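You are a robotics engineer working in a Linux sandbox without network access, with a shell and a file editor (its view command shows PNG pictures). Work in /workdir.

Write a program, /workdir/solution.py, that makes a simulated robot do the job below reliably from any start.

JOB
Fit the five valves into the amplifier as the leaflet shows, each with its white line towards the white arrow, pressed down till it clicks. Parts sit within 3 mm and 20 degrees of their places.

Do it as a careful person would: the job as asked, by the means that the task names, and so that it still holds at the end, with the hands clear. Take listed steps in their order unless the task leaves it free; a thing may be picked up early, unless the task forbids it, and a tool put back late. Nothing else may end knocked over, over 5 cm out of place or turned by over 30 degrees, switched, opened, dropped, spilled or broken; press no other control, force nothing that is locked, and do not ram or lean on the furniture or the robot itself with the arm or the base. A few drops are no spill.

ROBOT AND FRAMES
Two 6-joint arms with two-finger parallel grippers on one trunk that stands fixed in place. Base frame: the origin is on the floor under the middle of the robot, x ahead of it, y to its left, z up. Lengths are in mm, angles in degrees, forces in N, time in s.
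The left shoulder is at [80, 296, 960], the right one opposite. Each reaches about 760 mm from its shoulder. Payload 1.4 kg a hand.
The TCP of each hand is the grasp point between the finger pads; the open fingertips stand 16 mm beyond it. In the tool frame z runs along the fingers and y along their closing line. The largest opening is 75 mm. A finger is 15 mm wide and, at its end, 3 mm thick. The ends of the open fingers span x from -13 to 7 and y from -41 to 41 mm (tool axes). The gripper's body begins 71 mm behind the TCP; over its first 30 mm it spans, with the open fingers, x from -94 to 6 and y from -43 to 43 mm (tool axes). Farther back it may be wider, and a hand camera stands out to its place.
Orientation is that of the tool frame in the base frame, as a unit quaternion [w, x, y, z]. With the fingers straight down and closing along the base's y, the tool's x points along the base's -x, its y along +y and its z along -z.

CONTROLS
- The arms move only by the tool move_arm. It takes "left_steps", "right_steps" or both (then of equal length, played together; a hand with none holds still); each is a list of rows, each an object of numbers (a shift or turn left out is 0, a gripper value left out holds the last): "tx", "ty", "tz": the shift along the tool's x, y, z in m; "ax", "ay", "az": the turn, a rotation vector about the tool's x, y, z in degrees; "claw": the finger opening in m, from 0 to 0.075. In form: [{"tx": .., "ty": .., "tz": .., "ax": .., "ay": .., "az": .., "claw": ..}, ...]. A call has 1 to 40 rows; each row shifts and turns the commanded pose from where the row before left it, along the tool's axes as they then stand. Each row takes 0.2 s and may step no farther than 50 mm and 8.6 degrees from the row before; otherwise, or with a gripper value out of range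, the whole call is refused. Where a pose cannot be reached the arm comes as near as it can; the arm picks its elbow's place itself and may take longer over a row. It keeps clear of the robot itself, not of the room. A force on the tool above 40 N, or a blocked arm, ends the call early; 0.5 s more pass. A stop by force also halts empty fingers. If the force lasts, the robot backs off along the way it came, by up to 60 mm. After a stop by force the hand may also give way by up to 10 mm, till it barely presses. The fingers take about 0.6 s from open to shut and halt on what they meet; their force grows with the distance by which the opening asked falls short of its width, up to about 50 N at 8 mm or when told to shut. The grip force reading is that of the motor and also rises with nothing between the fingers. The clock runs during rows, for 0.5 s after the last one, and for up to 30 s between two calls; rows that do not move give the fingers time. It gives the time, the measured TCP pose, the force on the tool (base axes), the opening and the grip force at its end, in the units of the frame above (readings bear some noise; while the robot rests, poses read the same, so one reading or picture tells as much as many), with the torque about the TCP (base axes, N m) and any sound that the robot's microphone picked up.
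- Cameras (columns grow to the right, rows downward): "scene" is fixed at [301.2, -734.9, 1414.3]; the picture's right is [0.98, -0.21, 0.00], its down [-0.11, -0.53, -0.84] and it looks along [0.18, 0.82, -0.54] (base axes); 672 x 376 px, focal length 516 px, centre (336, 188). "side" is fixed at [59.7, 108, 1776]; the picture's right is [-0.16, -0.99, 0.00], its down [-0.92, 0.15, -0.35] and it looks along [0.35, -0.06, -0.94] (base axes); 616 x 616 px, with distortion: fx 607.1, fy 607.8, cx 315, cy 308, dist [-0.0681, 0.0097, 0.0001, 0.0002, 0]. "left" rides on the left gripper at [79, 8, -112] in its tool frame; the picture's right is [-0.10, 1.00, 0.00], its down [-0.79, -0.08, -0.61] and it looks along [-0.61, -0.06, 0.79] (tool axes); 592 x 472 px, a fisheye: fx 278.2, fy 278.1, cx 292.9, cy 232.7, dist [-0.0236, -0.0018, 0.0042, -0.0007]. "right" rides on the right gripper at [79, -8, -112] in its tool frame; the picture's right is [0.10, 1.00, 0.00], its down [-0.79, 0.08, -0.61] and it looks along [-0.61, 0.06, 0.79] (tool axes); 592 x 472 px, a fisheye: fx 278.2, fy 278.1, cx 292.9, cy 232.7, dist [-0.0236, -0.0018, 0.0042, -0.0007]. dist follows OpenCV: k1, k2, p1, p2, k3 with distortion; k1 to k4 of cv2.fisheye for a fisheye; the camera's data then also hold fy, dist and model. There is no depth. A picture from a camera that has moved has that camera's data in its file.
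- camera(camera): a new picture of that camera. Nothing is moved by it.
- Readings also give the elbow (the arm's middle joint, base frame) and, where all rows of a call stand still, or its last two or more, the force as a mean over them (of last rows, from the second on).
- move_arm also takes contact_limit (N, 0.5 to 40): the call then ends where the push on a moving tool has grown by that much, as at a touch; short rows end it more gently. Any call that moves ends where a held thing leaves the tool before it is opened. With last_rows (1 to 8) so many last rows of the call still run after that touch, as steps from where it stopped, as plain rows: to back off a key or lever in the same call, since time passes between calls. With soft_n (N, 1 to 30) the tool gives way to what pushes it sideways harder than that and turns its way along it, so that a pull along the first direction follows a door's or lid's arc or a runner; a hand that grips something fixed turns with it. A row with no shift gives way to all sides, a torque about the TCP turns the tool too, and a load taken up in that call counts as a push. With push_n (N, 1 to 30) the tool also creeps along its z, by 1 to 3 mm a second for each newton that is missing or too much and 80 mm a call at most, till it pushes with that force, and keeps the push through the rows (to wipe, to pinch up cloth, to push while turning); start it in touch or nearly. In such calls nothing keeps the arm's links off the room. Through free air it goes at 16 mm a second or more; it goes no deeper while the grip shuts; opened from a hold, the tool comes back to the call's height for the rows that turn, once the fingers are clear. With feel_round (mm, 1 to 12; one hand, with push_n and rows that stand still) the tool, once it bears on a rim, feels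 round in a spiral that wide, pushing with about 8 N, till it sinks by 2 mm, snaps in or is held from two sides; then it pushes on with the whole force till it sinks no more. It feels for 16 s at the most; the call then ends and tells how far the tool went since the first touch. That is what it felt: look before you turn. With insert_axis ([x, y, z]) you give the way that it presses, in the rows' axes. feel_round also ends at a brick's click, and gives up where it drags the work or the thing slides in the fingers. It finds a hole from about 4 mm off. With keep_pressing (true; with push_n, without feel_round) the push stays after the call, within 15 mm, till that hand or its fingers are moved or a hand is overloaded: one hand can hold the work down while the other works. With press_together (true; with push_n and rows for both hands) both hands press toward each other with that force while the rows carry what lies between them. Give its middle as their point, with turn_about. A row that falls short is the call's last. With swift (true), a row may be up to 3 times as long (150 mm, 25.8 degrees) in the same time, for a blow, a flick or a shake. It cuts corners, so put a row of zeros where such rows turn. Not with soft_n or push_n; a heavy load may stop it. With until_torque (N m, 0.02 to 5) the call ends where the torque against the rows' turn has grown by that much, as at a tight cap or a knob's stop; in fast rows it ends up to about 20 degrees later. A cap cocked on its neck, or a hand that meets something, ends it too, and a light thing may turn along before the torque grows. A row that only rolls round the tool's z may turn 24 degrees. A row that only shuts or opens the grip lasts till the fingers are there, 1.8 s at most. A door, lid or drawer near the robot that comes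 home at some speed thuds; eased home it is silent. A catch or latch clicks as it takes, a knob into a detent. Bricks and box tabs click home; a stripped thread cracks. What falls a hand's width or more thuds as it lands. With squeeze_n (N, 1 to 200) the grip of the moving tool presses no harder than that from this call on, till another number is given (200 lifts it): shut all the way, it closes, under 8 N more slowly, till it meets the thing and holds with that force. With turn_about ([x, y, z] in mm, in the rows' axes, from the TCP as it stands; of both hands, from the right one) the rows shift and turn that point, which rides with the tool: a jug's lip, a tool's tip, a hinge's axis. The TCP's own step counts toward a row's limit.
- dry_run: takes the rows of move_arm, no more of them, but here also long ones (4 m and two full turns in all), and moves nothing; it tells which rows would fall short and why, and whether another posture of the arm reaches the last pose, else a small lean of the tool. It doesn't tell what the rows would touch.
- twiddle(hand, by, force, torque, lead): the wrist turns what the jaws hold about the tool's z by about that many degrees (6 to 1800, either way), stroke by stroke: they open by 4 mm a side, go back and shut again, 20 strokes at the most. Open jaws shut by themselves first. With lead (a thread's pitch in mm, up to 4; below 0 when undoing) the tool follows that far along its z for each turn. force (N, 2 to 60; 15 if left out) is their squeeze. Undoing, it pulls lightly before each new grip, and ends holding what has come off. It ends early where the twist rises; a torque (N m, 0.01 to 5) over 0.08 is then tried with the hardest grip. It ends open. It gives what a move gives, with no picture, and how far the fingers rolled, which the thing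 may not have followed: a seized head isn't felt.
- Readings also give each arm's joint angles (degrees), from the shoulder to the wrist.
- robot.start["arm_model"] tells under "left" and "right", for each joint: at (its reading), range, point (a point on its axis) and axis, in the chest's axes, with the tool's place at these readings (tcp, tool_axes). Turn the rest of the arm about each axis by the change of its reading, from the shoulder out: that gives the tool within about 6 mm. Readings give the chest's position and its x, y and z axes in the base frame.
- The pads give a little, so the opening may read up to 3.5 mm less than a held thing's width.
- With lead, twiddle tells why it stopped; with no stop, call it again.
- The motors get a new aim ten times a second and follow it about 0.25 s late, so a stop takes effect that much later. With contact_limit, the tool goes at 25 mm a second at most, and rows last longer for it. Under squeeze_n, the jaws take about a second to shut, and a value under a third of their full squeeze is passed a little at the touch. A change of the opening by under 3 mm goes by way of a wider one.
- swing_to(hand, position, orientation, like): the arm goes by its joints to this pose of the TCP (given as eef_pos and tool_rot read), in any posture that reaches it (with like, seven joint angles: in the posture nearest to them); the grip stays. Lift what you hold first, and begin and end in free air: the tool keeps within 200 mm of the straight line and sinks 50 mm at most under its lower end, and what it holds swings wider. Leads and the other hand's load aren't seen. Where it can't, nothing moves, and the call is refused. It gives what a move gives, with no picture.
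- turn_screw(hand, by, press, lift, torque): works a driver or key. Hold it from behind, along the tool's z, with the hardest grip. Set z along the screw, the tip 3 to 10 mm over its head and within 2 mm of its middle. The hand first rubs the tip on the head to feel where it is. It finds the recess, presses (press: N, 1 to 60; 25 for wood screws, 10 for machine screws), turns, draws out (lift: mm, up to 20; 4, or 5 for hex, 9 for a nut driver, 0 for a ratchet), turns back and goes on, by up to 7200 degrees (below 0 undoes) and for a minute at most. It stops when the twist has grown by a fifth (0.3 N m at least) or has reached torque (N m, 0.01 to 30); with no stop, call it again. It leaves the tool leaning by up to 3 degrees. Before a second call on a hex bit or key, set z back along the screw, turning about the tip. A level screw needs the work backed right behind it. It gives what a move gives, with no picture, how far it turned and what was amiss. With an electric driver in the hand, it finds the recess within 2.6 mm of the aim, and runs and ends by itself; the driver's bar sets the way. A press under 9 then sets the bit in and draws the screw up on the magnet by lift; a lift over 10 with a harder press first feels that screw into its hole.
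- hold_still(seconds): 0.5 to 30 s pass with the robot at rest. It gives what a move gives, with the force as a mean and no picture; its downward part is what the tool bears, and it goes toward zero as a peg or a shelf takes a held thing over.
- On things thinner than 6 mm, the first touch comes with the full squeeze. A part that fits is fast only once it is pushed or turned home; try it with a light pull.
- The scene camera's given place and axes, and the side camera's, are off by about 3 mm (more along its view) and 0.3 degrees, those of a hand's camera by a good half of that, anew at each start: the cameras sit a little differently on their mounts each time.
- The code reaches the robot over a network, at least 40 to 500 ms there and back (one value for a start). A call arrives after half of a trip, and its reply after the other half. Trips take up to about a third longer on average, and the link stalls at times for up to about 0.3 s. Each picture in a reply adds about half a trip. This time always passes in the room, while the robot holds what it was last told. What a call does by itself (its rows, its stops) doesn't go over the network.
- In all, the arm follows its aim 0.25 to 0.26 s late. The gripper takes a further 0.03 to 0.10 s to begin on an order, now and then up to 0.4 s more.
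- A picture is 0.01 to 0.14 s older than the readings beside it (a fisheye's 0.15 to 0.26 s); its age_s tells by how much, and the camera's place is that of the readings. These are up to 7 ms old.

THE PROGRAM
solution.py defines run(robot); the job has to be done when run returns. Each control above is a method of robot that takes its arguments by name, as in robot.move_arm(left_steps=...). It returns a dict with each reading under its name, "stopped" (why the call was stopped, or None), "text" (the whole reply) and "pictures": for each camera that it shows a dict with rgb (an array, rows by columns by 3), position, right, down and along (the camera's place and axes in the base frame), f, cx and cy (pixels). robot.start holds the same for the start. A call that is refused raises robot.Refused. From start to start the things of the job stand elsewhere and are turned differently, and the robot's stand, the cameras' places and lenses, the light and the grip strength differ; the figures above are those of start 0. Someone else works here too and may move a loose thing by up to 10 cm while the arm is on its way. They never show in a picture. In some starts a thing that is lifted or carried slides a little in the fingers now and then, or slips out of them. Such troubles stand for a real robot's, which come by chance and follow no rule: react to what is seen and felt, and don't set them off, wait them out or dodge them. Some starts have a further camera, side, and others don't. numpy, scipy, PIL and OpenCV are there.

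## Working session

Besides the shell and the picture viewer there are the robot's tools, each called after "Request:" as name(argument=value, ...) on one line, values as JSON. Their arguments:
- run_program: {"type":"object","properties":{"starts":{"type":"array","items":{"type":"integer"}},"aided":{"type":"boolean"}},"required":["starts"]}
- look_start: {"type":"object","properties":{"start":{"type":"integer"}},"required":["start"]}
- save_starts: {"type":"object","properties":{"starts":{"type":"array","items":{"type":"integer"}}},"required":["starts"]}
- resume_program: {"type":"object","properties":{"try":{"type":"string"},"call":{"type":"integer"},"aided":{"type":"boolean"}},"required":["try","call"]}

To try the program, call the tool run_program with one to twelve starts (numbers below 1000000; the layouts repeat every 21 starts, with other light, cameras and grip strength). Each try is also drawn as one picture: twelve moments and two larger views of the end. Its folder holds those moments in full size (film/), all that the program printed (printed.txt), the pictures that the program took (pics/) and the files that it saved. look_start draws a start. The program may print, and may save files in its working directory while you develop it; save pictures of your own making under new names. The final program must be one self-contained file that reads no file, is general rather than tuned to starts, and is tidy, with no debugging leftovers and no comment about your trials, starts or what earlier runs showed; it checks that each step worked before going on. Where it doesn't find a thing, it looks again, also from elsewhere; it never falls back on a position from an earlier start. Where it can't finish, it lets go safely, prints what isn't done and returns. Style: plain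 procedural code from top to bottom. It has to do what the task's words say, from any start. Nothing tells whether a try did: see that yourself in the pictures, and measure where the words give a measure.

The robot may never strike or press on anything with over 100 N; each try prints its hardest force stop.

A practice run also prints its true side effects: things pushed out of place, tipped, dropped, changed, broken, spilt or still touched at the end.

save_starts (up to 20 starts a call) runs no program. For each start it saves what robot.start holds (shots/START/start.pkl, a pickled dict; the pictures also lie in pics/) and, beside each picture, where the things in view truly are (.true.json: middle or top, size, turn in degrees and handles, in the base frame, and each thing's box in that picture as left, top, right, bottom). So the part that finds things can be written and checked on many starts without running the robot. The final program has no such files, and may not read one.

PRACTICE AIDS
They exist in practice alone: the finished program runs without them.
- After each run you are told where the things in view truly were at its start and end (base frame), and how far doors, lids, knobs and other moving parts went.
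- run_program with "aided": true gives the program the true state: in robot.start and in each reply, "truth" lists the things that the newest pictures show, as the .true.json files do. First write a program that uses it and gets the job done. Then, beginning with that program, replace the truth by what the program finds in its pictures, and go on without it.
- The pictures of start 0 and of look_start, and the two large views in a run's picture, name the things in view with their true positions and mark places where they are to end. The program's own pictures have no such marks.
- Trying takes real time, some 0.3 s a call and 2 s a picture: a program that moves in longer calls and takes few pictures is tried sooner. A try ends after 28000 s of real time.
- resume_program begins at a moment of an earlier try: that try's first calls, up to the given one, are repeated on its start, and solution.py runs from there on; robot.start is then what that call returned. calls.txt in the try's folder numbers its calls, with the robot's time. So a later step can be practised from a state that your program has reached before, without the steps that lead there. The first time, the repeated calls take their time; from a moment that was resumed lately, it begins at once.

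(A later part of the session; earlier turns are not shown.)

```bash
cd /workdir && cat src/d_valve.py src/f_see.py
```

```text
# ---------------------------------------------------------------- valves in pictures

def outline_samples(kind, spacing):
    """Rows of (height, radius, slope of the radius) along a valve's outlines, and of (height, radius, angle)
    along the near halves of its rims."""
    sides, rims = [], []
    for line in SHAPE[kind]["outlines"]:
        for (z0, r0), (z1, r1) in zip(line, line[1:]):
            n = max(1, round(np.hypot(z1 - z0, r1 - r0) / spacing))
            sides += [(z0 + s * (z1 - z0), r0 + s * (r1 - r0), (r1 - r0) / (z1 - z0)) for s in (np.arange(n) + 0.5) / n]
    for z, r in SHAPE[kind]["rims"]:
        rims += [(z, r, a) for a in np.linspace(-1.3, 1.3, round(3.5 * r / spacing))]
    return np.array(sides), np.array(rims)


def body_edges(cam, kind, feet, axes, spacing):
    """Points on a valve's edges, the edges' directions there and whether they show, for many poses at once."""
    sides, rims = outline_samples(kind, spacing)
    height = ((cam["p"] - feet) * axes).sum(1, keepdims=True)
    level = cam["p"] - feet - height * axes
    towards, feet, axes = unit(level)[:, None], feet[:, None], axes[:, None]
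    cosine = (sides[:, 1] + sides[:, 2] * (height - sides[:, 0])) / np.linalg.norm(level, axis=1, keepdims=True)
    edge = np.arccos(np.clip(cosine, -1, 1))
    angle = np.hstack([edge, -edge, np.tile(rims[:, 2], (len(feet), 1))])[..., None]
    z, r, slope = np.vstack([sides, sides, rims]).T[..., None]
    out = np.cos(angle) * towards + np.sin(angle) * np.cross(axes, towards)
    points, n = feet + z * axes + r * out, 2 * len(sides)
    along = np.hstack([np.cross(out - slope * axes, points - cam["p"])[:, :n], np.cross(axes, out[:, n:])])
    return points, unit(along), np.hstack([np.abs(cosine) < 1] * 2 + [np.ones((len(feet), len(rims)))])


def line_edges(kind, feet, axes, lines):
    """The same for the sides and ends of the white line."""
    low, high, radius, half = SHAPE[kind]["line"]
    rows = [(z, y, 1) for z in np.linspace(low + 1.5, high - 1.5, 10) for y in (-half, half)]
    rows += [(z, y, 0) for z in ((low, low) if kind == "small" else (low, high)) for y in (-half / 2, 0, half / 2)]
    z, y, upright = np.array(rows).T[..., None]
    axes, across = axes[:, None], np.cross(axes, lines)[:, None]
    points = (feet + radius * lines)[:, None] + z * axes + y * across
    return points, upright * axes + (1 - upright) * across, np.ones(points.shape[:2])


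def edge_match(cam, field, points, along):
    """Where points lie in the picture, and how well it shows edges of the given directions there."""
    uv = project(cam, points)
    e, (x, y) = sample(field, uv), np.moveaxis(unit(project(cam, points + 0.1 * along) - uv), -1, 0)
    return uv, e[..., 0] * (y * y - x * x) - e[..., 1] * 2 * x * y


def view_axes(cam, point):
    """The directions across and up the picture at a point, and that of the ray to it."""
    ray = unit(point - cam["p"])
    across = unit(np.cross(ray, UP))
    return np.array([across, np.cross(across, ray), ray])


def facing(cam, foot, axis, line):
    """The cosine of the angle round a valve from its line to the camera."""
    return line @ unit(np.cross(np.cross(axis, cam["p"] - foot), axis))


def fit_valve(cams, kind, foot, axis, spread, lean, line=None, effort=1.0):
    """The foot, axis and line near a guess that fit the pictures best, and how well. spread (mm) and lean
    (degrees) hold, as three rows each, the directions in which the guess may be off, and by how much."""
    random, centre = np.random.default_rng(0), 0.6 * SHAPE[kind]["height"]
    mean, scatter = np.zeros(7), np.eye(7)
    fields = [cam["edges"] * cam["free"][..., None] for cam in cams]
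    lined = [line is not None and facing(cam, foot, axis, line) > 0.5 for cam in cams]
    for count, softness in [(1500, 1.6), (400, 1.2), (300, 0.8)] + [(200, 0.6)] * 2 + [(150, 0.5)] * 7:
        x = mean + random.standard_normal((int(effort * count), 7)) @ scatter
        axes = unit(axis + np.cross(np.radians(x[:, 3:6] @ lean), axis))
        feet, score = foot + centre * (axis - axes) + x[:, :3] @ spread, 0
        if any(lined):
            lines = unit(np.cross(np.cross(axes, line + 0.1 * x[:, 6:] * np.cross(axis, line)), axes))
        for cam, field, line_shows in zip(cams, fields, lined):
            edges = [body_edges(cam, kind, feet, axes, 2.5)] + ([line_edges(kind, feet, axes, lines)] if line_shows else [])
            points, along, shown = map(np.hstack, zip(*edges))
            uv, match = edge_match(cam, blur(field, softness), points, along)
            clear = sample(cam["clear"], uv.mean(0)[None])
            score = score + (match * shown * clear).sum(1) / max(clear.sum(), 0.5 * clear.size) / len(cams)
        best = np.argsort(0.002 * (x ** 2).sum(1) - score)[:20]
        mean = x[best[:8]].mean(0)
        scatter = np.linalg.cholesky(1.3 * np.cov(x[best].T) + 0.15 * scatter.T @ scatter).T
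    best = best[:8]
    return feet[best].mean(0), unit(axes[best].mean(0)), unit(lines[best].mean(0)) if any(lined) else line, score[best[0]]


def line_evidence(cam, kind, foot, axis):
    """Directions all round a valve, and how much the picture speaks for the white line running along each.
    The line is brighter than what is beside it and, unlike a glint or a gap between the plates, even all along."""
    low, high, radius, half = SHAPE[kind]["line"]
    lines, evidence = heading(np.arange(0, 360, 2)) @ align(UP, axis).T, 0
    side = [(z, radius) for z in np.linspace(low + 2, high - 1.5, 16)]
    for path, weight in ((np.array(side), 1), (np.array(SHAPE[kind]["stripe"]), 0.5)):
        (z, r), (dz, dr) = path.T[..., None], unit(np.gradient(path, axis=0)).T[..., None]
        points, normals = foot + z * axis + r * lines[:, None], dz * lines[:, None] - dr * axis
        aside = (half + 1.2) * np.cross(axis, lines)[:, None]
        left, centre, right = [sample(cam["light"], project(cam, points + s * aside)) for s in (-1, 0, 1)]
        shown = np.clip(((normals * unit(cam["p"] - points)).sum(2) - 0.15) / 0.3, 0, 1) * sample(cam["clear"], project(cam, points))
        contrast = np.clip(centre - 0.7 * np.maximum(left, right) - 0.3 * np.minimum(left, right), -0.1, 0.6)
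        unevenness = np.minimum(np.abs(np.gradient(centre, axis=1)), 0.3)
        evidence = evidence + weight * (shown * (0.1 + contrast - 2 * unevenness)).mean(1)
    return lines, np.mean([np.roll(evidence, i) for i in range(-2, 3)], 0)


def wrong_colour(cam, valve):
    """By how much the base and the grey plates of a supposed valve are off their colours."""
    kind, foot, axis, excess = valve["kind"], valve["foot"], valve["axis"], 0
    for heights, (low, high) in (((15, 28), SHAPE[kind]["tint"]), ((38, SHAPE[kind]["height"] - 8), (-0.13, 0.14))):
        centres = foot + np.linspace(*heights, 8)[:, None, None] * axis
        points = centres + 0.7 * SHAPE[kind]["radius"] * heading(np.arange(0, 360, 45)) @ align(UP, axis).T
        near_side = ((points - centres) * (cam["p"] - foot)).sum(2) > 0
        warmth = np.median(sample(cam["warmth"], project(cam, points))[near_side])
        excess += max(0, low - warmth, warmth - high)
    return excess


def resting_feet(kind, places, axis):
    """The feet of valves that stand or lie with their middles over places."""
    floor, half = floor_at(places), SHAPE[kind]["height"] / 2
    level = np.where(floor == RACK_TOP, RACK_SEAT, floor) + half if axis[2] > 0.7 else floor + SHAPE[kind]["lying"][0]
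    return np.c_[places, level] - half * axis


def lying_axes(kind, directions):
    return unit(heading(np.array(directions)) + np.tan(np.radians(SHAPE[kind]["lying"][1])) * UP)


def rough_scores(cam, kind, feet, axis):
    points, along, shown = body_edges(cam, kind, feet, np.tile(axis, (len(feet), 1)), 6)
    return (edge_match(cam, blur(cam["edges"], 1.6), points, along)[1] * shown).mean(1)


def fit_resting(cam, kind, foot, axis, depth, effort=1.0):
    """Fit a valve that stands or lies still, within a few millimetres across the ray and depth along it."""
    spread = view_axes(cam, foot + axis * SHAPE[kind]["height"] / 2) * [[2.5], [2.5], [depth]]
    lean = np.diag((0.7, 0.7, 0 if axis[2] > 0.7 else 4))
    foot, axis, _, score = fit_valve([cam], kind, foot, axis, spread, lean, None, effort)
    return dict(kind=kind, foot=foot, axis=axis, score=score)


def spot_valves(cam, kind, places):
    """The likeliest poses, standing or lying, of a kind of valve at any of the places."""
    greyness, found = (blur(cam["warmth"], 12) - blur(cam["warmth"], 2.5) + 1) * cam["clear"], []
    for axes, budget in ((UP[None], 3000), (lying_axes(kind, range(0, 360, 10)), 600)):
        middles = resting_feet(kind, places, axes[0]) + axes[0] * SHAPE[kind]["height"] / 2
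        chosen = places[np.argsort(-sample(greyness, project(cam, middles)[:, None])[:, 0])[:budget]]
        scores = np.array([rough_scores(cam, kind, resting_feet(kind, chosen, axis), axis) for axis in axes])
        for _ in range(3 if len(axes) == 1 else 4):
            way, i = np.unravel_index(scores.argmax(), scores.shape)
            valve = fit_resting(cam, kind, resting_feet(kind, chosen[i:i + 1], axes[way])[0], axes[way], 4, effort=0.35)
            found.append(dict(valve, eye=cam["p"], score=valve["score"] - 0.8 * wrong_colour(cam, valve)))
            scores[np.ix_(axes @ axes[way] > 0, np.linalg.norm(chosen - chosen[i], axis=1) < 20)] = -1
    return [valve for valve in found if valve["score"] > 0.3]


def sight_gap(eye, valve, points):
    """How far outside a valve's outline the lines of sight from the eye through points pass."""
    shape = SHAPE[valve["kind"]]
    centres = valve["foot"] + np.linspace(14, shape["height"] - 10, 12)[:, None] * valve["axis"] - eye
    return np.linalg.norm(np.cross(centres, unit(points - eye)[..., None, :]), axis=-1).min(-1) - shape["radius"]


def agreed_valves(sightings, known):
    """Add to the known valves those on which the sightings from several places agree best."""
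    def support(a):
        alike = [b for b in sightings if b["kind"] == a["kind"] and a["axis"] @ b["axis"] > 0.9
                 and np.linalg.norm(middle(a) - middle(b)) < 22]
        votes = sum(b["score"] - (0.28 if standing(a) else 0.32) for b in alike) + 0.1 * a["score"]
        return votes * (0.7 if a["kind"] == "small" else 1)

    valves = list(known)
    while True:
        sightings = [s for s in sightings if sum(v["kind"] == s["kind"] for v in valves) < ORDER.count(s["kind"])
                     and not any(sight_gap(s["eye"], v, middle(s)) < 5 or np.linalg.norm(middle(v) - middle(s)) < 28 for v in valves)]
        best = max(sightings, key=support, default=None)
        if best is None or support(best) < 0.13:
            return valves
        valves.append(dict(kind=best["kind"], foot=best["foot"], axis=best["axis"], line=None, hints=0, sure=False, seated=False))


def spot_rack(cams):
    """Search pictures for the rack: a board of light wood."""
    low, high = np.array([200.0, -450.0]), (850, 650)
    plans = np.array([[from_above(cam, image, low, high, RACK_TOP, 4) for image in
                       (cam["clear"], cam["light"] + 3 * np.minimum(cam["warmth"], 0.23))] for cam in cams])
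    plan = (plans[:, 0] * plans[:, 1]).sum(0) / (plans[:, 0].sum(0) + 1e-6)
    plan = np.where(plans[:, 0].sum(0) > 0.5, plan, np.median(plan[plan > 0])).astype(np.float32)
    (x, y), best = np.mgrid[-140:141:4, -140:141:4], (0.2, None)
    for yaw in range(-90, 90, 2):
        c, s, _ = heading(yaw)
        out = np.maximum(np.abs(c * x + s * y) - 75, np.abs(c * y - s * x) - 95)
        inner, outer = (out < 0) & (out > -25), (out > 0) & (out < 20)
        match = cv2.filter2D(plan, -1, inner / inner.sum() - outer / outer.sum())
        if match.max() > best[0]:
            best = (match.max(), dict(xy=low + 4 * np.array(np.unravel_index(match.argmax(), match.shape)), yaw=yaw))
    return best[1]


# ---------------------------------------------------------------- looking

def picture_of(arm):
    picture = JOB["robot"].camera(camera=arm["hand"])["pictures"][arm["hand"]]
    (p0, R0), (p, R) = read_pose(arm), true_pose(arm)
    cam = moved(develop(picture, p0, R0, reading(arm, "gripper_width")), p - p0, spin_of(R @ R0.T), p0)
    there, attitude = true_pose(other(arm))
    parts = [part @ attitude.T + there for part in hand_parts(reading(other(arm), "gripper_width"))]
    hide(cam, [part for part in parts if ((part - cam["p"]) @ cam["R"][:, 2]).min() > 0])
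    return dict(cam, tcp=p, placed=False)


def place_camera(arm, cam):
    """With the amplifier in plain view, correct the camera's and the hand's pose by it, and note the sighting."""
    amp, known = JOB["amp"], len(arm["sightings"]) > 2
    eye = min((cam["p"] - socket_top(amp, i) for i in range(len(ORDER))), key=np.linalg.norm)
    telling = np.linalg.norm(eye) < np.clip(2.4 * eye[2], 230, 340)  # from afar or low down, distance is misjudged
    if known and not telling and not other(arm)["load"]:
        return cam
    valves = resting_valves() + [dict(a["load"], foot=held_pose(a)[0], axis=held_pose(a)[1]) for a in JOB["arms"] if a["load"]]
    fitted, quality = register(cam, amp, valves, 15 if arm["shift"].any() else 35 if len(arm["sightings"]) > 1 else 60)
    if quality < 0.5 or (known and np.linalg.norm(fitted["tcp"] - cam["tcp"]) > 20):
        return cam
    arm["shift"] = arm["shift"] + fitted["tcp"] - cam["tcp"]
    arm["twist"] = fitted["R"] @ cam["R"].T @ arm["twist"]
    if fitted["share"] > 0.5 and (telling or not known) and not arm["pressing"]:
        q, (p, R), back = read_joints(arm), true_pose(arm), rz(-amp["yaw"])
        arm["sightings"] = [s for s in arm["sightings"] if np.abs(s[0] - q).max() > 8]
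        arm["sightings"].append((q, back @ (p - (*amp["xy"], 0)), back @ R))
    return dict(fitted, placed=True)


def look(arm):
    return place_camera(arm, picture_of(arm))


def look_at(arm, target, azimuth, distance, tilt):
    """Take the hand to a view of the target; None if it cannot get there."""
    if JOB["amp"]:
        calibrate()
    pose = view_pose(arm, target, azimuth, distance, tilt)
    if pose is None or not (other(arm)["load"] or park(other(arm))) or not travel(arm, *pose):
        return None
    return look(arm) if JOB["amp"] else picture_of(arm)


def find_amp(filled):
    """Find the sockets with the right hand's camera, then learn from them where both hands really are."""
    left, right = JOB["arms"]
    for x, y, azimuth in ((580, -100, 15), (540, -160, 0), (640, -60, 25), (520, 0, 40), (600, -260, 0), (460, -100, 15)):
        JOB["amp"] = None
        for arm in JOB["arms"]:
            arm.update(sightings=[], offsets=np.zeros(9), shift=np.zeros(3), twist=np.eye(3))
        cam = look_at(right, np.array([x, y, 820.0]), azimuth, 310, 25)
        if cam is None:
            continue
        JOB["amp"] = dict(spot_amp(cam), filled=filled)
        if place_camera(right, cam)["placed"] and right["sightings"]:
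            break
    else:
        return False
    for arm, socket, azimuth, distance, tilt in ((right, 2, 35, 240, 45), (right, 2, -10, 260, 35), (left, 1, -30, 290, 30),
                                                 (left, 1, -50, 240, 45), (left, 1, -10, 270, 42)):
        look_at(arm, socket_top(JOB["amp"], socket), JOB["amp"]["yaw"] + azimuth, distance, tilt)
    return all(arm["sightings"] for arm in JOB["arms"])


def amp_in_place():
    views = (look_at(JOB["arms"][1], socket_top(JOB["amp"], 2), JOB["amp"]["yaw"] + turn, 260, 35) for turn in (15, -10, 35))
    return any(cam and cam["placed"] for cam in views)


def survey():
    """Look over the table from several places for the rack and the valves that are not yet seated."""
    left, right = JOB["arms"]
    views = [(left, 20, 230, -20), (left, 20, 430, 10), (left, -140, 430, -15), (left, -140, 230, 10), (right, -130, 40, 20)]
    grid = np.mgrid[-270:220:4, -330:640:4].reshape(2, -1).T
    grid = grid[(grid[:, 0] < np.where(np.abs(grid[:, 1]) < 135, 30, 140)) | (grid[:, 1] > 230)]
    seated, cams, sightings = seated_valves(), [], []
    for turn in (0, 25, -25):
        fresh = [look_at(arm, on_amp(JOB["amp"], (x, y, 790)), JOB["amp"]["yaw"] + azimuth + turn, 350, 25)
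                 for arm, x, y, azimuth in views + [(right, -80, -150, 0), (left, -40, 80, -35)] * bool(turn)]
        fresh = [cam for cam in fresh if cam]
        cams += fresh
        JOB["rack"] = spot_rack(cams) if cams else None
        places = on_amp(JOB["amp"], np.c_[grid, np.full(len(grid), 790)])
        for cam in fresh:
            for kind in set(ORDER[len(seated):]):
                sightings += spot_valves(cam, kind, places[np.linalg.norm(places - cam["p"], axis=1) < 480, :2])
        valves = agreed_valves(sightings, seated)
        if len(valves) == len(ORDER):
            break
    JOB.update(valves=valves[len(seated):], surveyed=True)


def see_valve(cam, valve, reach, depth):
    """Find a resting valve again, up to reach across and depth along the camera's ray from where it was,
    and note what shows of its white line."""
    kind, half = valve["kind"], SHAPE[valve["kind"]]["height"] / 2
    across, upwards, ray = view_axes(cam, middle(valve))
    # What seems higher in the picture is farther away rather than off its floor.
    away = upwards * (reach, reach, min(reach, 9)) * (reach, reach, min(reach, 9))
    tall = np.sqrt(away @ upwards)
    shifts = np.array([a * across + b * away / tall ** 2 for a in np.arange(-reach, reach + 1, 2) for b in np.arange(-tall, tall + 1, 2)])
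    axes = UP[None] if standing(valve) else lying_axes(kind, bearing(valve["axis"]) + np.arange(-12, 13, 6))
    scores = np.array([rough_scores(cam, kind, middle(valve) - half * axis + shifts, axis) for axis in axes])
    way, i = np.unravel_index((scores - 0.0015 * np.linalg.norm(shifts, axis=1)).argmax(), scores.shape)
    found = fit_resting(cam, kind, middle(valve) - half * axes[way] + shifts[i], axes[way], depth)
    if found["score"] < 0.27:
        return False
    valve.update(foot=found["foot"], axis=found["axis"])
    lines, evidence = line_evidence(cam, kind, valve["foot"], valve["axis"])
    if evidence.max() > SHAPE[kind]["plain"]:
        valve.update(line=lines[evidence.argmax()], sure=True)
    elif not valve["sure"]:
        # Not being plain to see, the line faces away; only from above does its end on the top show well.
        weight = 1 if ray @ valve["axis"] < -0.85 else 0.3
        valve["hints"] = valve["hints"] + weight * evidence - 0.15 * np.maximum(-lines @ ray, 0.4)
        valve["line"] = lines[valve["hints"].argmax()]
    return True


def in_plain_view(cam, valve):
    points = valve["foot"] + np.linspace(0, SHAPE[valve["kind"]]["height"], 5)[:, None] * valve["axis"]
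    return (np.linalg.norm(middle(valve) - cam["p"]) < 330 and sample(cam["clear"], project(cam, points)[None]).min() > 0.99
            and all(sight_gap(cam["p"], v, points).min() > 5 for v in resting_valves() if v is not valve))


def inspect(arm, valve, azimuth, from_top):
    """Take a close look at a valve and its neighbours; False if they are not where they were."""
    for turn in (0, 30, -30):
        cam = look_at(arm, middle(valve), azimuth + turn, 215, 34 - abs(turn) / 4)
        if cam and see_valve(cam, valve, 24, 3) and wrong_colour(cam, valve) < 0.15:
            break
    else:
        return False
    others = [v for v in JOB["valves"] if v is not valve and in_plain_view(cam, v)]
    if not all([see_valve(cam, v, 20, 3) for v in others]) and not JOB["surveyed"]:
        return False
    if from_top and standing(valve) and not valve["sure"]:
        cam = look_at(arm, grip_point(valve), azimuth, 190, 5)
        if cam:
            see_valve(cam, valve, 12, 1)
    return True


def holding(arm):
    return arm["load"] is not None and reading(arm, "gripper_width") > SHAPE[arm["load"]["kind"]]["width"] - SQUEEZE + 2


def held_pose(arm):
    p, R = true_pose(arm)
    foot, axis, line = arm["grasp"]
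    return p + R @ foot, R @ axis, R @ line


def note_grasp(arm, foot, axis, line):
    p, R = true_pose(arm)
    arm["grasp"] = ((foot - p) @ R, axis @ R, unit(line - (line @ axis) * axis) @ R)


def see_load(arm, watched=False):
    """Measure how the valve sits in the fingers, where it may have slid; False if it is not seen there.
    One camera judges distance and forward lean poorly, so these are kept unless the other hand's looks on too."""
    if not holding(arm):
        return False
    cams, kind = [look(arm)], arm["load"]["kind"]
    if watched and cams[0]["placed"]:
        cams += [cam for cam in [look(other(arm))] if cam["placed"]]
        for cam in cams:
            hide(cam, [socket_hull(JOB["amp"], JOB["amp"]["filled"])])  # its rims would pass for the valve's
    (foot, axis, line), (x, y, z) = held_pose(arm), true_pose(arm)[1].T
    views, free = view_axes(cams[0], true_pose(arm)[0]), 2 if len(cams) > 1 else 0.4
    kept = fit_valve(cams, kind, foot, axis, views * [[1.5], [1.5], [free]], views * [[1.3 * free], [2], [2]], line)
    slid = fit_valve(cams, kind, foot, axis, np.array([6 * x, 1.5 * y, 6 * z]), np.array([x, 8 * y, z]), line)
    foot, axis, fitted_line, score = slid if slid[3] > max(kept[3] + 0.06 / len(cams) ** 2, 0.3) else kept
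    if score < 0.2:
        return False
    lines, evidence = line_evidence(cams[0], kind, foot, axis)
    if evidence.max() > SHAPE[kind]["plain"]:
        line, arm["load"]["sure"] = lines[evidence.argmax()], True
    elif facing(cams[0], foot, axis, line) > 0.75 and evidence[lines @ line > 0.98].max() < SHAPE[kind]["plain"] - 0.14:
        # The line is not where it should be. A small valve's may be too dim to see; a big one's must face away.
        line, arm["load"]["sure"] = line if kind == "small" else -line, False
    note_grasp(arm, foot, axis, fitted_line if fitted_line @ line > 0.98 else line)
    return True


def sits_home(arm, valve):
    """Whether a valve that has been let go is seen to stand right down in its socket, turned the right way."""
    verdict = True
    for turn in (None, 0, 25):
        cam = look(arm) if turn is None else look_at(arm, middle(valve), JOB["amp"]["yaw"] + turn, 200, 40)
        if cam and cam["placed"]:
            foot, _, line, score = fit_valve([cam], valve["kind"], valve["foot"], UP, np.diag((0.6, 0.6, 3)), np.eye(3), valve["line"])
            verdict = score > 0.25 and foot[2] < CHASSIS + 3 and line @ valve["line"] > 0.95
            if verdict:
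                break
    return verdict
```

```bash
cd /workdir && cat src/g_act.py src/h_run.py
```

```text
# ---------------------------------------------------------------- handling

def carry_pose(arm, foot, axis, line):
    """The tool's pose at which the held valve has this foot, axis and line."""
    held_foot, held_axis, held_line = arm["grasp"]
    frame = np.array([line, np.cross(axis, line), axis]).T
    R = frame @ np.array([held_line, np.cross(held_axis, held_line), held_axis])
    return foot - R @ held_foot, R


def relax(arm):
    """Aim at where the arm is, so that it presses on nothing."""
    command(arm, [read_joints(arm) + arm["trim"]])
    arm["pressing"] = False


def touch_down(arm, farthest):
    """Sink by small steps until the hand stays behind."""
    p, R = true_pose(arm)
    for depth in range(2, farthest, 2):
        if not command(arm, [sinking(arm, p - depth * UP, R)], rest=2) or true_pose(arm)[0][2] > p[2] - depth + 7:
            break
    relax(arm)


def let_go(arm, opening):
    """Open the fingers and rise clear of the valve."""
    shape, arm["load"] = SHAPE[arm["load"]["kind"]], None
    set_opening(arm, opening)
    rise(arm, 35 + shape["height"] - shape["grip"], pace=6)


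def pick_up(arm, valve, attitude):
    """Lower the open fingers round a valve that has just been seen, centre them by sight, shut them and lift."""
    shape, upright, planned = SHAPE[valve["kind"]], standing(valve), bearing(valve["axis"])

    def grip_pose():
        turn = align(UP, valve["axis"]) if upright else rz(bearing(valve["axis"]) - planned)
        return grip_point(valve), turn @ attitude

    set_opening(arm, open_width(valve["kind"]))
    p, R = grip_pose()
    hover = 26 + (shape["height"] - shape["grip"] if upright else shape["radius"])
    if not (park(other(arm)) and travel(arm, p + hover * UP, R) and see_valve(look(arm), valve, 12, 1.5)):
        return False
    for gap in (14, 5, 0, 0, 0, 0, 0, 0):
        p, R = grip_pose()
        if np.all(np.abs((p - true_pose(arm)[0]) @ R) < (3, 1.3, 3)):
            break
        if not glide(arm, p + gap * UP, R, tries=2):
            return False
        see_valve(look(arm), valve, 4, 0.4)
    if np.linalg.norm(p - true_pose(arm)[0]) > 6:
        return False
    note_grasp(arm, valve["foot"], valve["axis"], valve["line"])
    set_opening(arm, shape["width"] - SQUEEZE)
    arm["load"], JOB["surveyed"] = valve, False
    if not (holding(arm) and rise(arm, 12, pace=3) and rise(arm, 20)):
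        return False
    if true_pose(arm)[0][2] < p[2] + 10:
        relax(arm)
        let_go(arm, shape["width"] + 14)
        return False
    return see_load(arm)


def put_down(arm, foot, axis, line):
    """Set the held valve on the table, and leave it there."""
    valve = arm["load"]
    if not travel(arm, *carry_pose(arm, foot + 28 * UP, axis, line)):
        return False
    for gap in (18, 10):
        see_load(arm)
        seen = held_pose(arm)[2]
        line = line if seen @ line > 0.95 else unit(seen - (seen @ axis) * axis)
        if not (holding(arm) and glide(arm, *carry_pose(arm, foot + gap * UP, axis, line), tries=2)):
            return False
    touch_down(arm, 44)
    valve.update(foot=np.r_[held_pose(arm)[0][:2], foot[2]], axis=axis, line=line, hints=0)
    let_go(arm, open_width(valve["kind"]))
    return True


def land(arm, seat, line):
    """Steer the held valve by sight until its pins rest in the mouth of a socket, its line facing the right way."""
    depth, attitude = 0, None
    for _ in range(36):
        if not see_load(arm, watched=True):
            return False
        foot, axis, seen = held_pose(arm)
        if seen @ line < 0.8 or axis[2] < 0.94:
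            return False
        off, gap, square = np.hypot(*(foot - seat)[:2]), foot[2] - seat[2], axis[2] > 0.9985 and seen @ line > 0.993
        if gap < -2 and off < 3 or square and off < 2 and gap < 0.6 + depth / 4:
            return arm["load"]["sure"]
        if attitude is None or not square:
            attitude = carry_pose(arm, seat, UP, line)[1]
        over = seat - attitude @ arm["grasp"][0]
        if square and gap < 10 and off < 2:
            depth += 1.5
            moved_on = glide(arm, over - depth * UP, attitude, pace=2.5)
        elif gap < 3:
            depth, moved_on = 0, rise(arm, 8 - gap, pace=3)
        else:
            depth, moved_on = 0, glide(arm, over + max(6.5, gap / 2.2) * UP, attitude, tries=2)
        if not moved_on:
            return False
    return False


def press(arm, p, R, force):
    """Lean down on the held valve with a force, keeping the hand over p at the attitude R."""
    arm["pressing"] = True
    return command(arm, [leaning(arm, sinking(arm, np.r_[p[:2], true_pose(arm)[0][2] - 1], R), force)])


def press_home(arm, seat, line):
    """Press on the valve harder and harder, for as long as it stands in the socket's mouth, until it clicks."""
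    p, R = carry_pose(arm, seat, UP, line)
    for force in (1, 3, 5, 7, 9, 4):  # easing off at last, since a click is not heard while pictures are taken
        if not press(arm, p, R, force) or JOB["clicked"]:
            return
    see_load(arm, watched=True)
    foot = held_pose(arm)[0]
    if holding(arm) and foot[2] < seat[2] - 1.5 and np.hypot(*(foot - seat)[:2]) < 3:
        # Forces that the arm cannot hold for long are passed in one go.
        for force in [force for force in range(11, 21, 2) if bend(arm, read_joints(arm), force) < 16] + [24]:
            if not press(arm, *carry_pose(arm, seat, UP, line), force) or JOB["clicked"]:
                return


def insert(arm, index, line):
    """Set the held valve into its socket, with the other hand's camera looking on, and press it home."""
    valve, seat = arm["load"], socket_top(JOB["amp"], index)
    if not travel(arm, *carry_pose(arm, seat + 26 * UP, UP, line)):
        return False
    for aside in (70, 55, 85):
        cam = look_at(other(arm), seat + 15 * UP, azimuth_of(true_pose(arm)[1]) + SIDE[arm["hand"]] * aside, 250, 36)
        if cam and cam["placed"]:
            break
    else:
        if not look(arm)["placed"]:
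            return False
    JOB["clicked"] = False
    for attempt in range(6):
        if not land(arm, seat, line):
            return False
        press_home(arm, seat, line)
        relax(arm)
        if JOB["clicked"]:
            valve.update(foot=np.r_[seat[:2], CHASSIS], axis=UP, line=line)
            let_go(arm, reading(arm, "gripper_width") + 12)
            if not sits_home(arm, valve):
                return False
            JOB.update(valves=[v for v in JOB["valves"] if v is not valve], tried=[])
            JOB["amp"]["filled"] = index + 1
            return True
        # A valve that has entered gets a second push before it is lifted out and set in afresh.
        if see_load(arm, watched=True) and (attempt % 2 or held_pose(arm)[0][2] > seat[2] - 3):
            rise(arm, seat[2] + 9 - held_pose(arm)[0][2], pace=3)
    return False


def plan(valve, places):
    return (*plan_upright(valve, places), None) if standing(valve) else plan_lying(valve)


def lay_down(arm, centre, direction):
    """Lay the held valve on its side, its middle over a place and its top towards a direction."""
    kind, (_, held_axis, held_line) = arm["load"]["kind"], held_pose(arm)
    axis, swing = lying_axes(kind, direction), rz(direction - bearing(held_axis))
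    return put_down(arm, resting_feet(kind, centre[None, :2], axis)[0], axis, align(swing @ held_axis, axis) @ swing @ held_line)


def advance(valve, index):
    """Handle a valve once: into its socket if it is due and a hand can turn it right on the way, else nearer to that."""
    arm = min(JOB["arms"], key=lambda a: np.linalg.norm(middle(valve) - shoulder(a)))
    azimuth = bearing(middle(valve) - shoulder(arm))
    for first_look in (True, False):
        if not inspect(arm, valve, azimuth, from_top=first_look):
            return False
        places, looker = routes(valve, index), arm
        cost, arm, attitude, bed = plan(valve, places)
        if cost == np.inf or arm is looker:
            break
        azimuth = azimuth_of(attitude) if standing(valve) else bearing(middle(valve) - shoulder(arm))
    upright = standing(valve)
    if cost == np.inf:
        return False
    JOB["tried"].append((arm, grip_point(valve), attitude))
    if not pick_up(arm, valve, attitude):
        return False
    calibrate()
    if bed:
        return lay_down(arm, *bed)
    cost, foot, line = plan_staging(arm, places)
    direct, arrow = plan_insert(arm, index) if upright and valve["sure"] and index == JOB["amp"]["filled"] else (np.inf, None)
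    if direct < cost:
        JOB["tried"].append((arm, *carry_pose(arm, np.r_[places[0][0][:2], CHASSIS], UP, arrow)))
        return insert(arm, index, arrow)
    if cost == np.inf:
        return False
    pose = carry_pose(arm, foot, UP, line)
    if put_down(arm, foot, UP, line):
        return True
    JOB["tried"].append((arm, *pose))
    return False


def free_hand(arm):
    """After a setback: put down whatever the hand still holds, and take it up out of the way."""
    if holding(arm):
        park(other(arm))
        rise(arm, 30, pace=4)
        see_load(arm)
    if holding(arm):
        valve, (_, axis, line) = arm["load"], held_pose(arm)
        cost, foot, turned = plan_staging(arm, routes(valve, ORDER.index(valve["kind"])))
        if cost == np.inf or not put_down(arm, foot, UP, turned):
            spots = [foot for foot, _ in free_spots(obstacles(valve), 35)] or [on_amp(JOB["amp"], (-150, -150, TABLE))]
            spot = max(spots, key=lambda foot: margin(joints_for(arm, *carry_pose(arm, foot, axis, line))))
            lift = SHAPE[valve["kind"]]["radius"] * np.hypot(*axis[:2]) + SHAPE[valve["kind"]]["height"] * max(0, -axis[2])
            if holding(arm) and not put_down(arm, spot + lift * UP, axis, line):
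                touch_down(arm, 200)
    if arm["load"] is not None:
        let_go(arm, reading(arm, "gripper_width") + 14)
    if true_pose(arm)[0][2] < 920:
        rise(arm, 930 - true_pose(arm)[0][2], pace=6)
    set_opening(arm, 75)


# ---------------------------------------------------------------- the job

def next_valve(index, setbacks):
    """The valve to handle next and its socket: one of the kind that is due, or one that stands in its way."""
    def effort(valve):
        cost = upright_costs(valve["kind"], valve["foot"], obstacles(valve)).min() if standing(valve) else plan_lying(valve)[0] + 10
        return cost + np.linalg.norm(valve["foot"] - on_amp(JOB["amp"], (-150, 0, TABLE))) / 50

    loose = JOB["valves"]
    due = sorted(((effort(v), i) for i, v in enumerate(loose) if v["kind"] == ORDER[index]))
    free = [loose[i] for cost, i in due if cost < np.inf]
    if free or not due:
        return (free[setbacks // 3 % len(free)] if free else None), index
    wanted = loose[due[setbacks % len(due)][1]]
    near = [v for v in loose if v["kind"] != wanted["kind"] and np.linalg.norm(middle(v) - middle(wanted)) < 170 and effort(v) < np.inf]
    valve = min(near, key=lambda v: np.linalg.norm(middle(v) - middle(wanted)), default=wanted)
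    return valve, index if valve is wanted else len(ORDER) - 1 - ORDER[::-1].index(valve["kind"])


def fill_socket(index):
    """Work at one socket until its valve is seated, or too much has gone wrong."""
    setbacks = 0
    for _ in range(20):
        valve, socket = next_valve(index, setbacks)
        if valve is None or not advance(valve, socket):
            setbacks += 1 if valve else 3
            for arm in JOB["arms"]:
                free_hand(arm)
            if setbacks > 8 or not (amp_in_place() or find_amp(index)):
                break
            survey()
        elif JOB["amp"]["filled"] > index:
            return True
    return False


def begin(robot):
    JOB.update(robot=robot, readings=robot.start, amp=None, rack=None, valves=[], tried=[], clicked=False, surveyed=False)
    JOB["arms"] = [dict(hand=hand, offsets=np.zeros(9), shift=np.zeros(3), twist=np.eye(3), trim=np.array([0, -0.2, 0, -0.15, 0, 0]),
                        sightings=[], load=None, adrift=False, pressing=False) for hand in SIDE]
    for arm in JOB["arms"]:
        arm["aim"] = read_pose(arm)


def run(robot):
    begin(robot)
    if not find_amp(0):
        print("Not done: the amplifier's sockets were not found, so no valve is fitted.")
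        return
    survey()
    for index in range(len(ORDER)):
        if not fill_socket(index):
            print("Not done: no valve is fitted in", ", ".join(f"V{i + 1}" for i in range(index, len(ORDER))))
            break
    else:
        print("All five valves have clicked home.")
    for arm in JOB["arms"]:
        park(arm)
```

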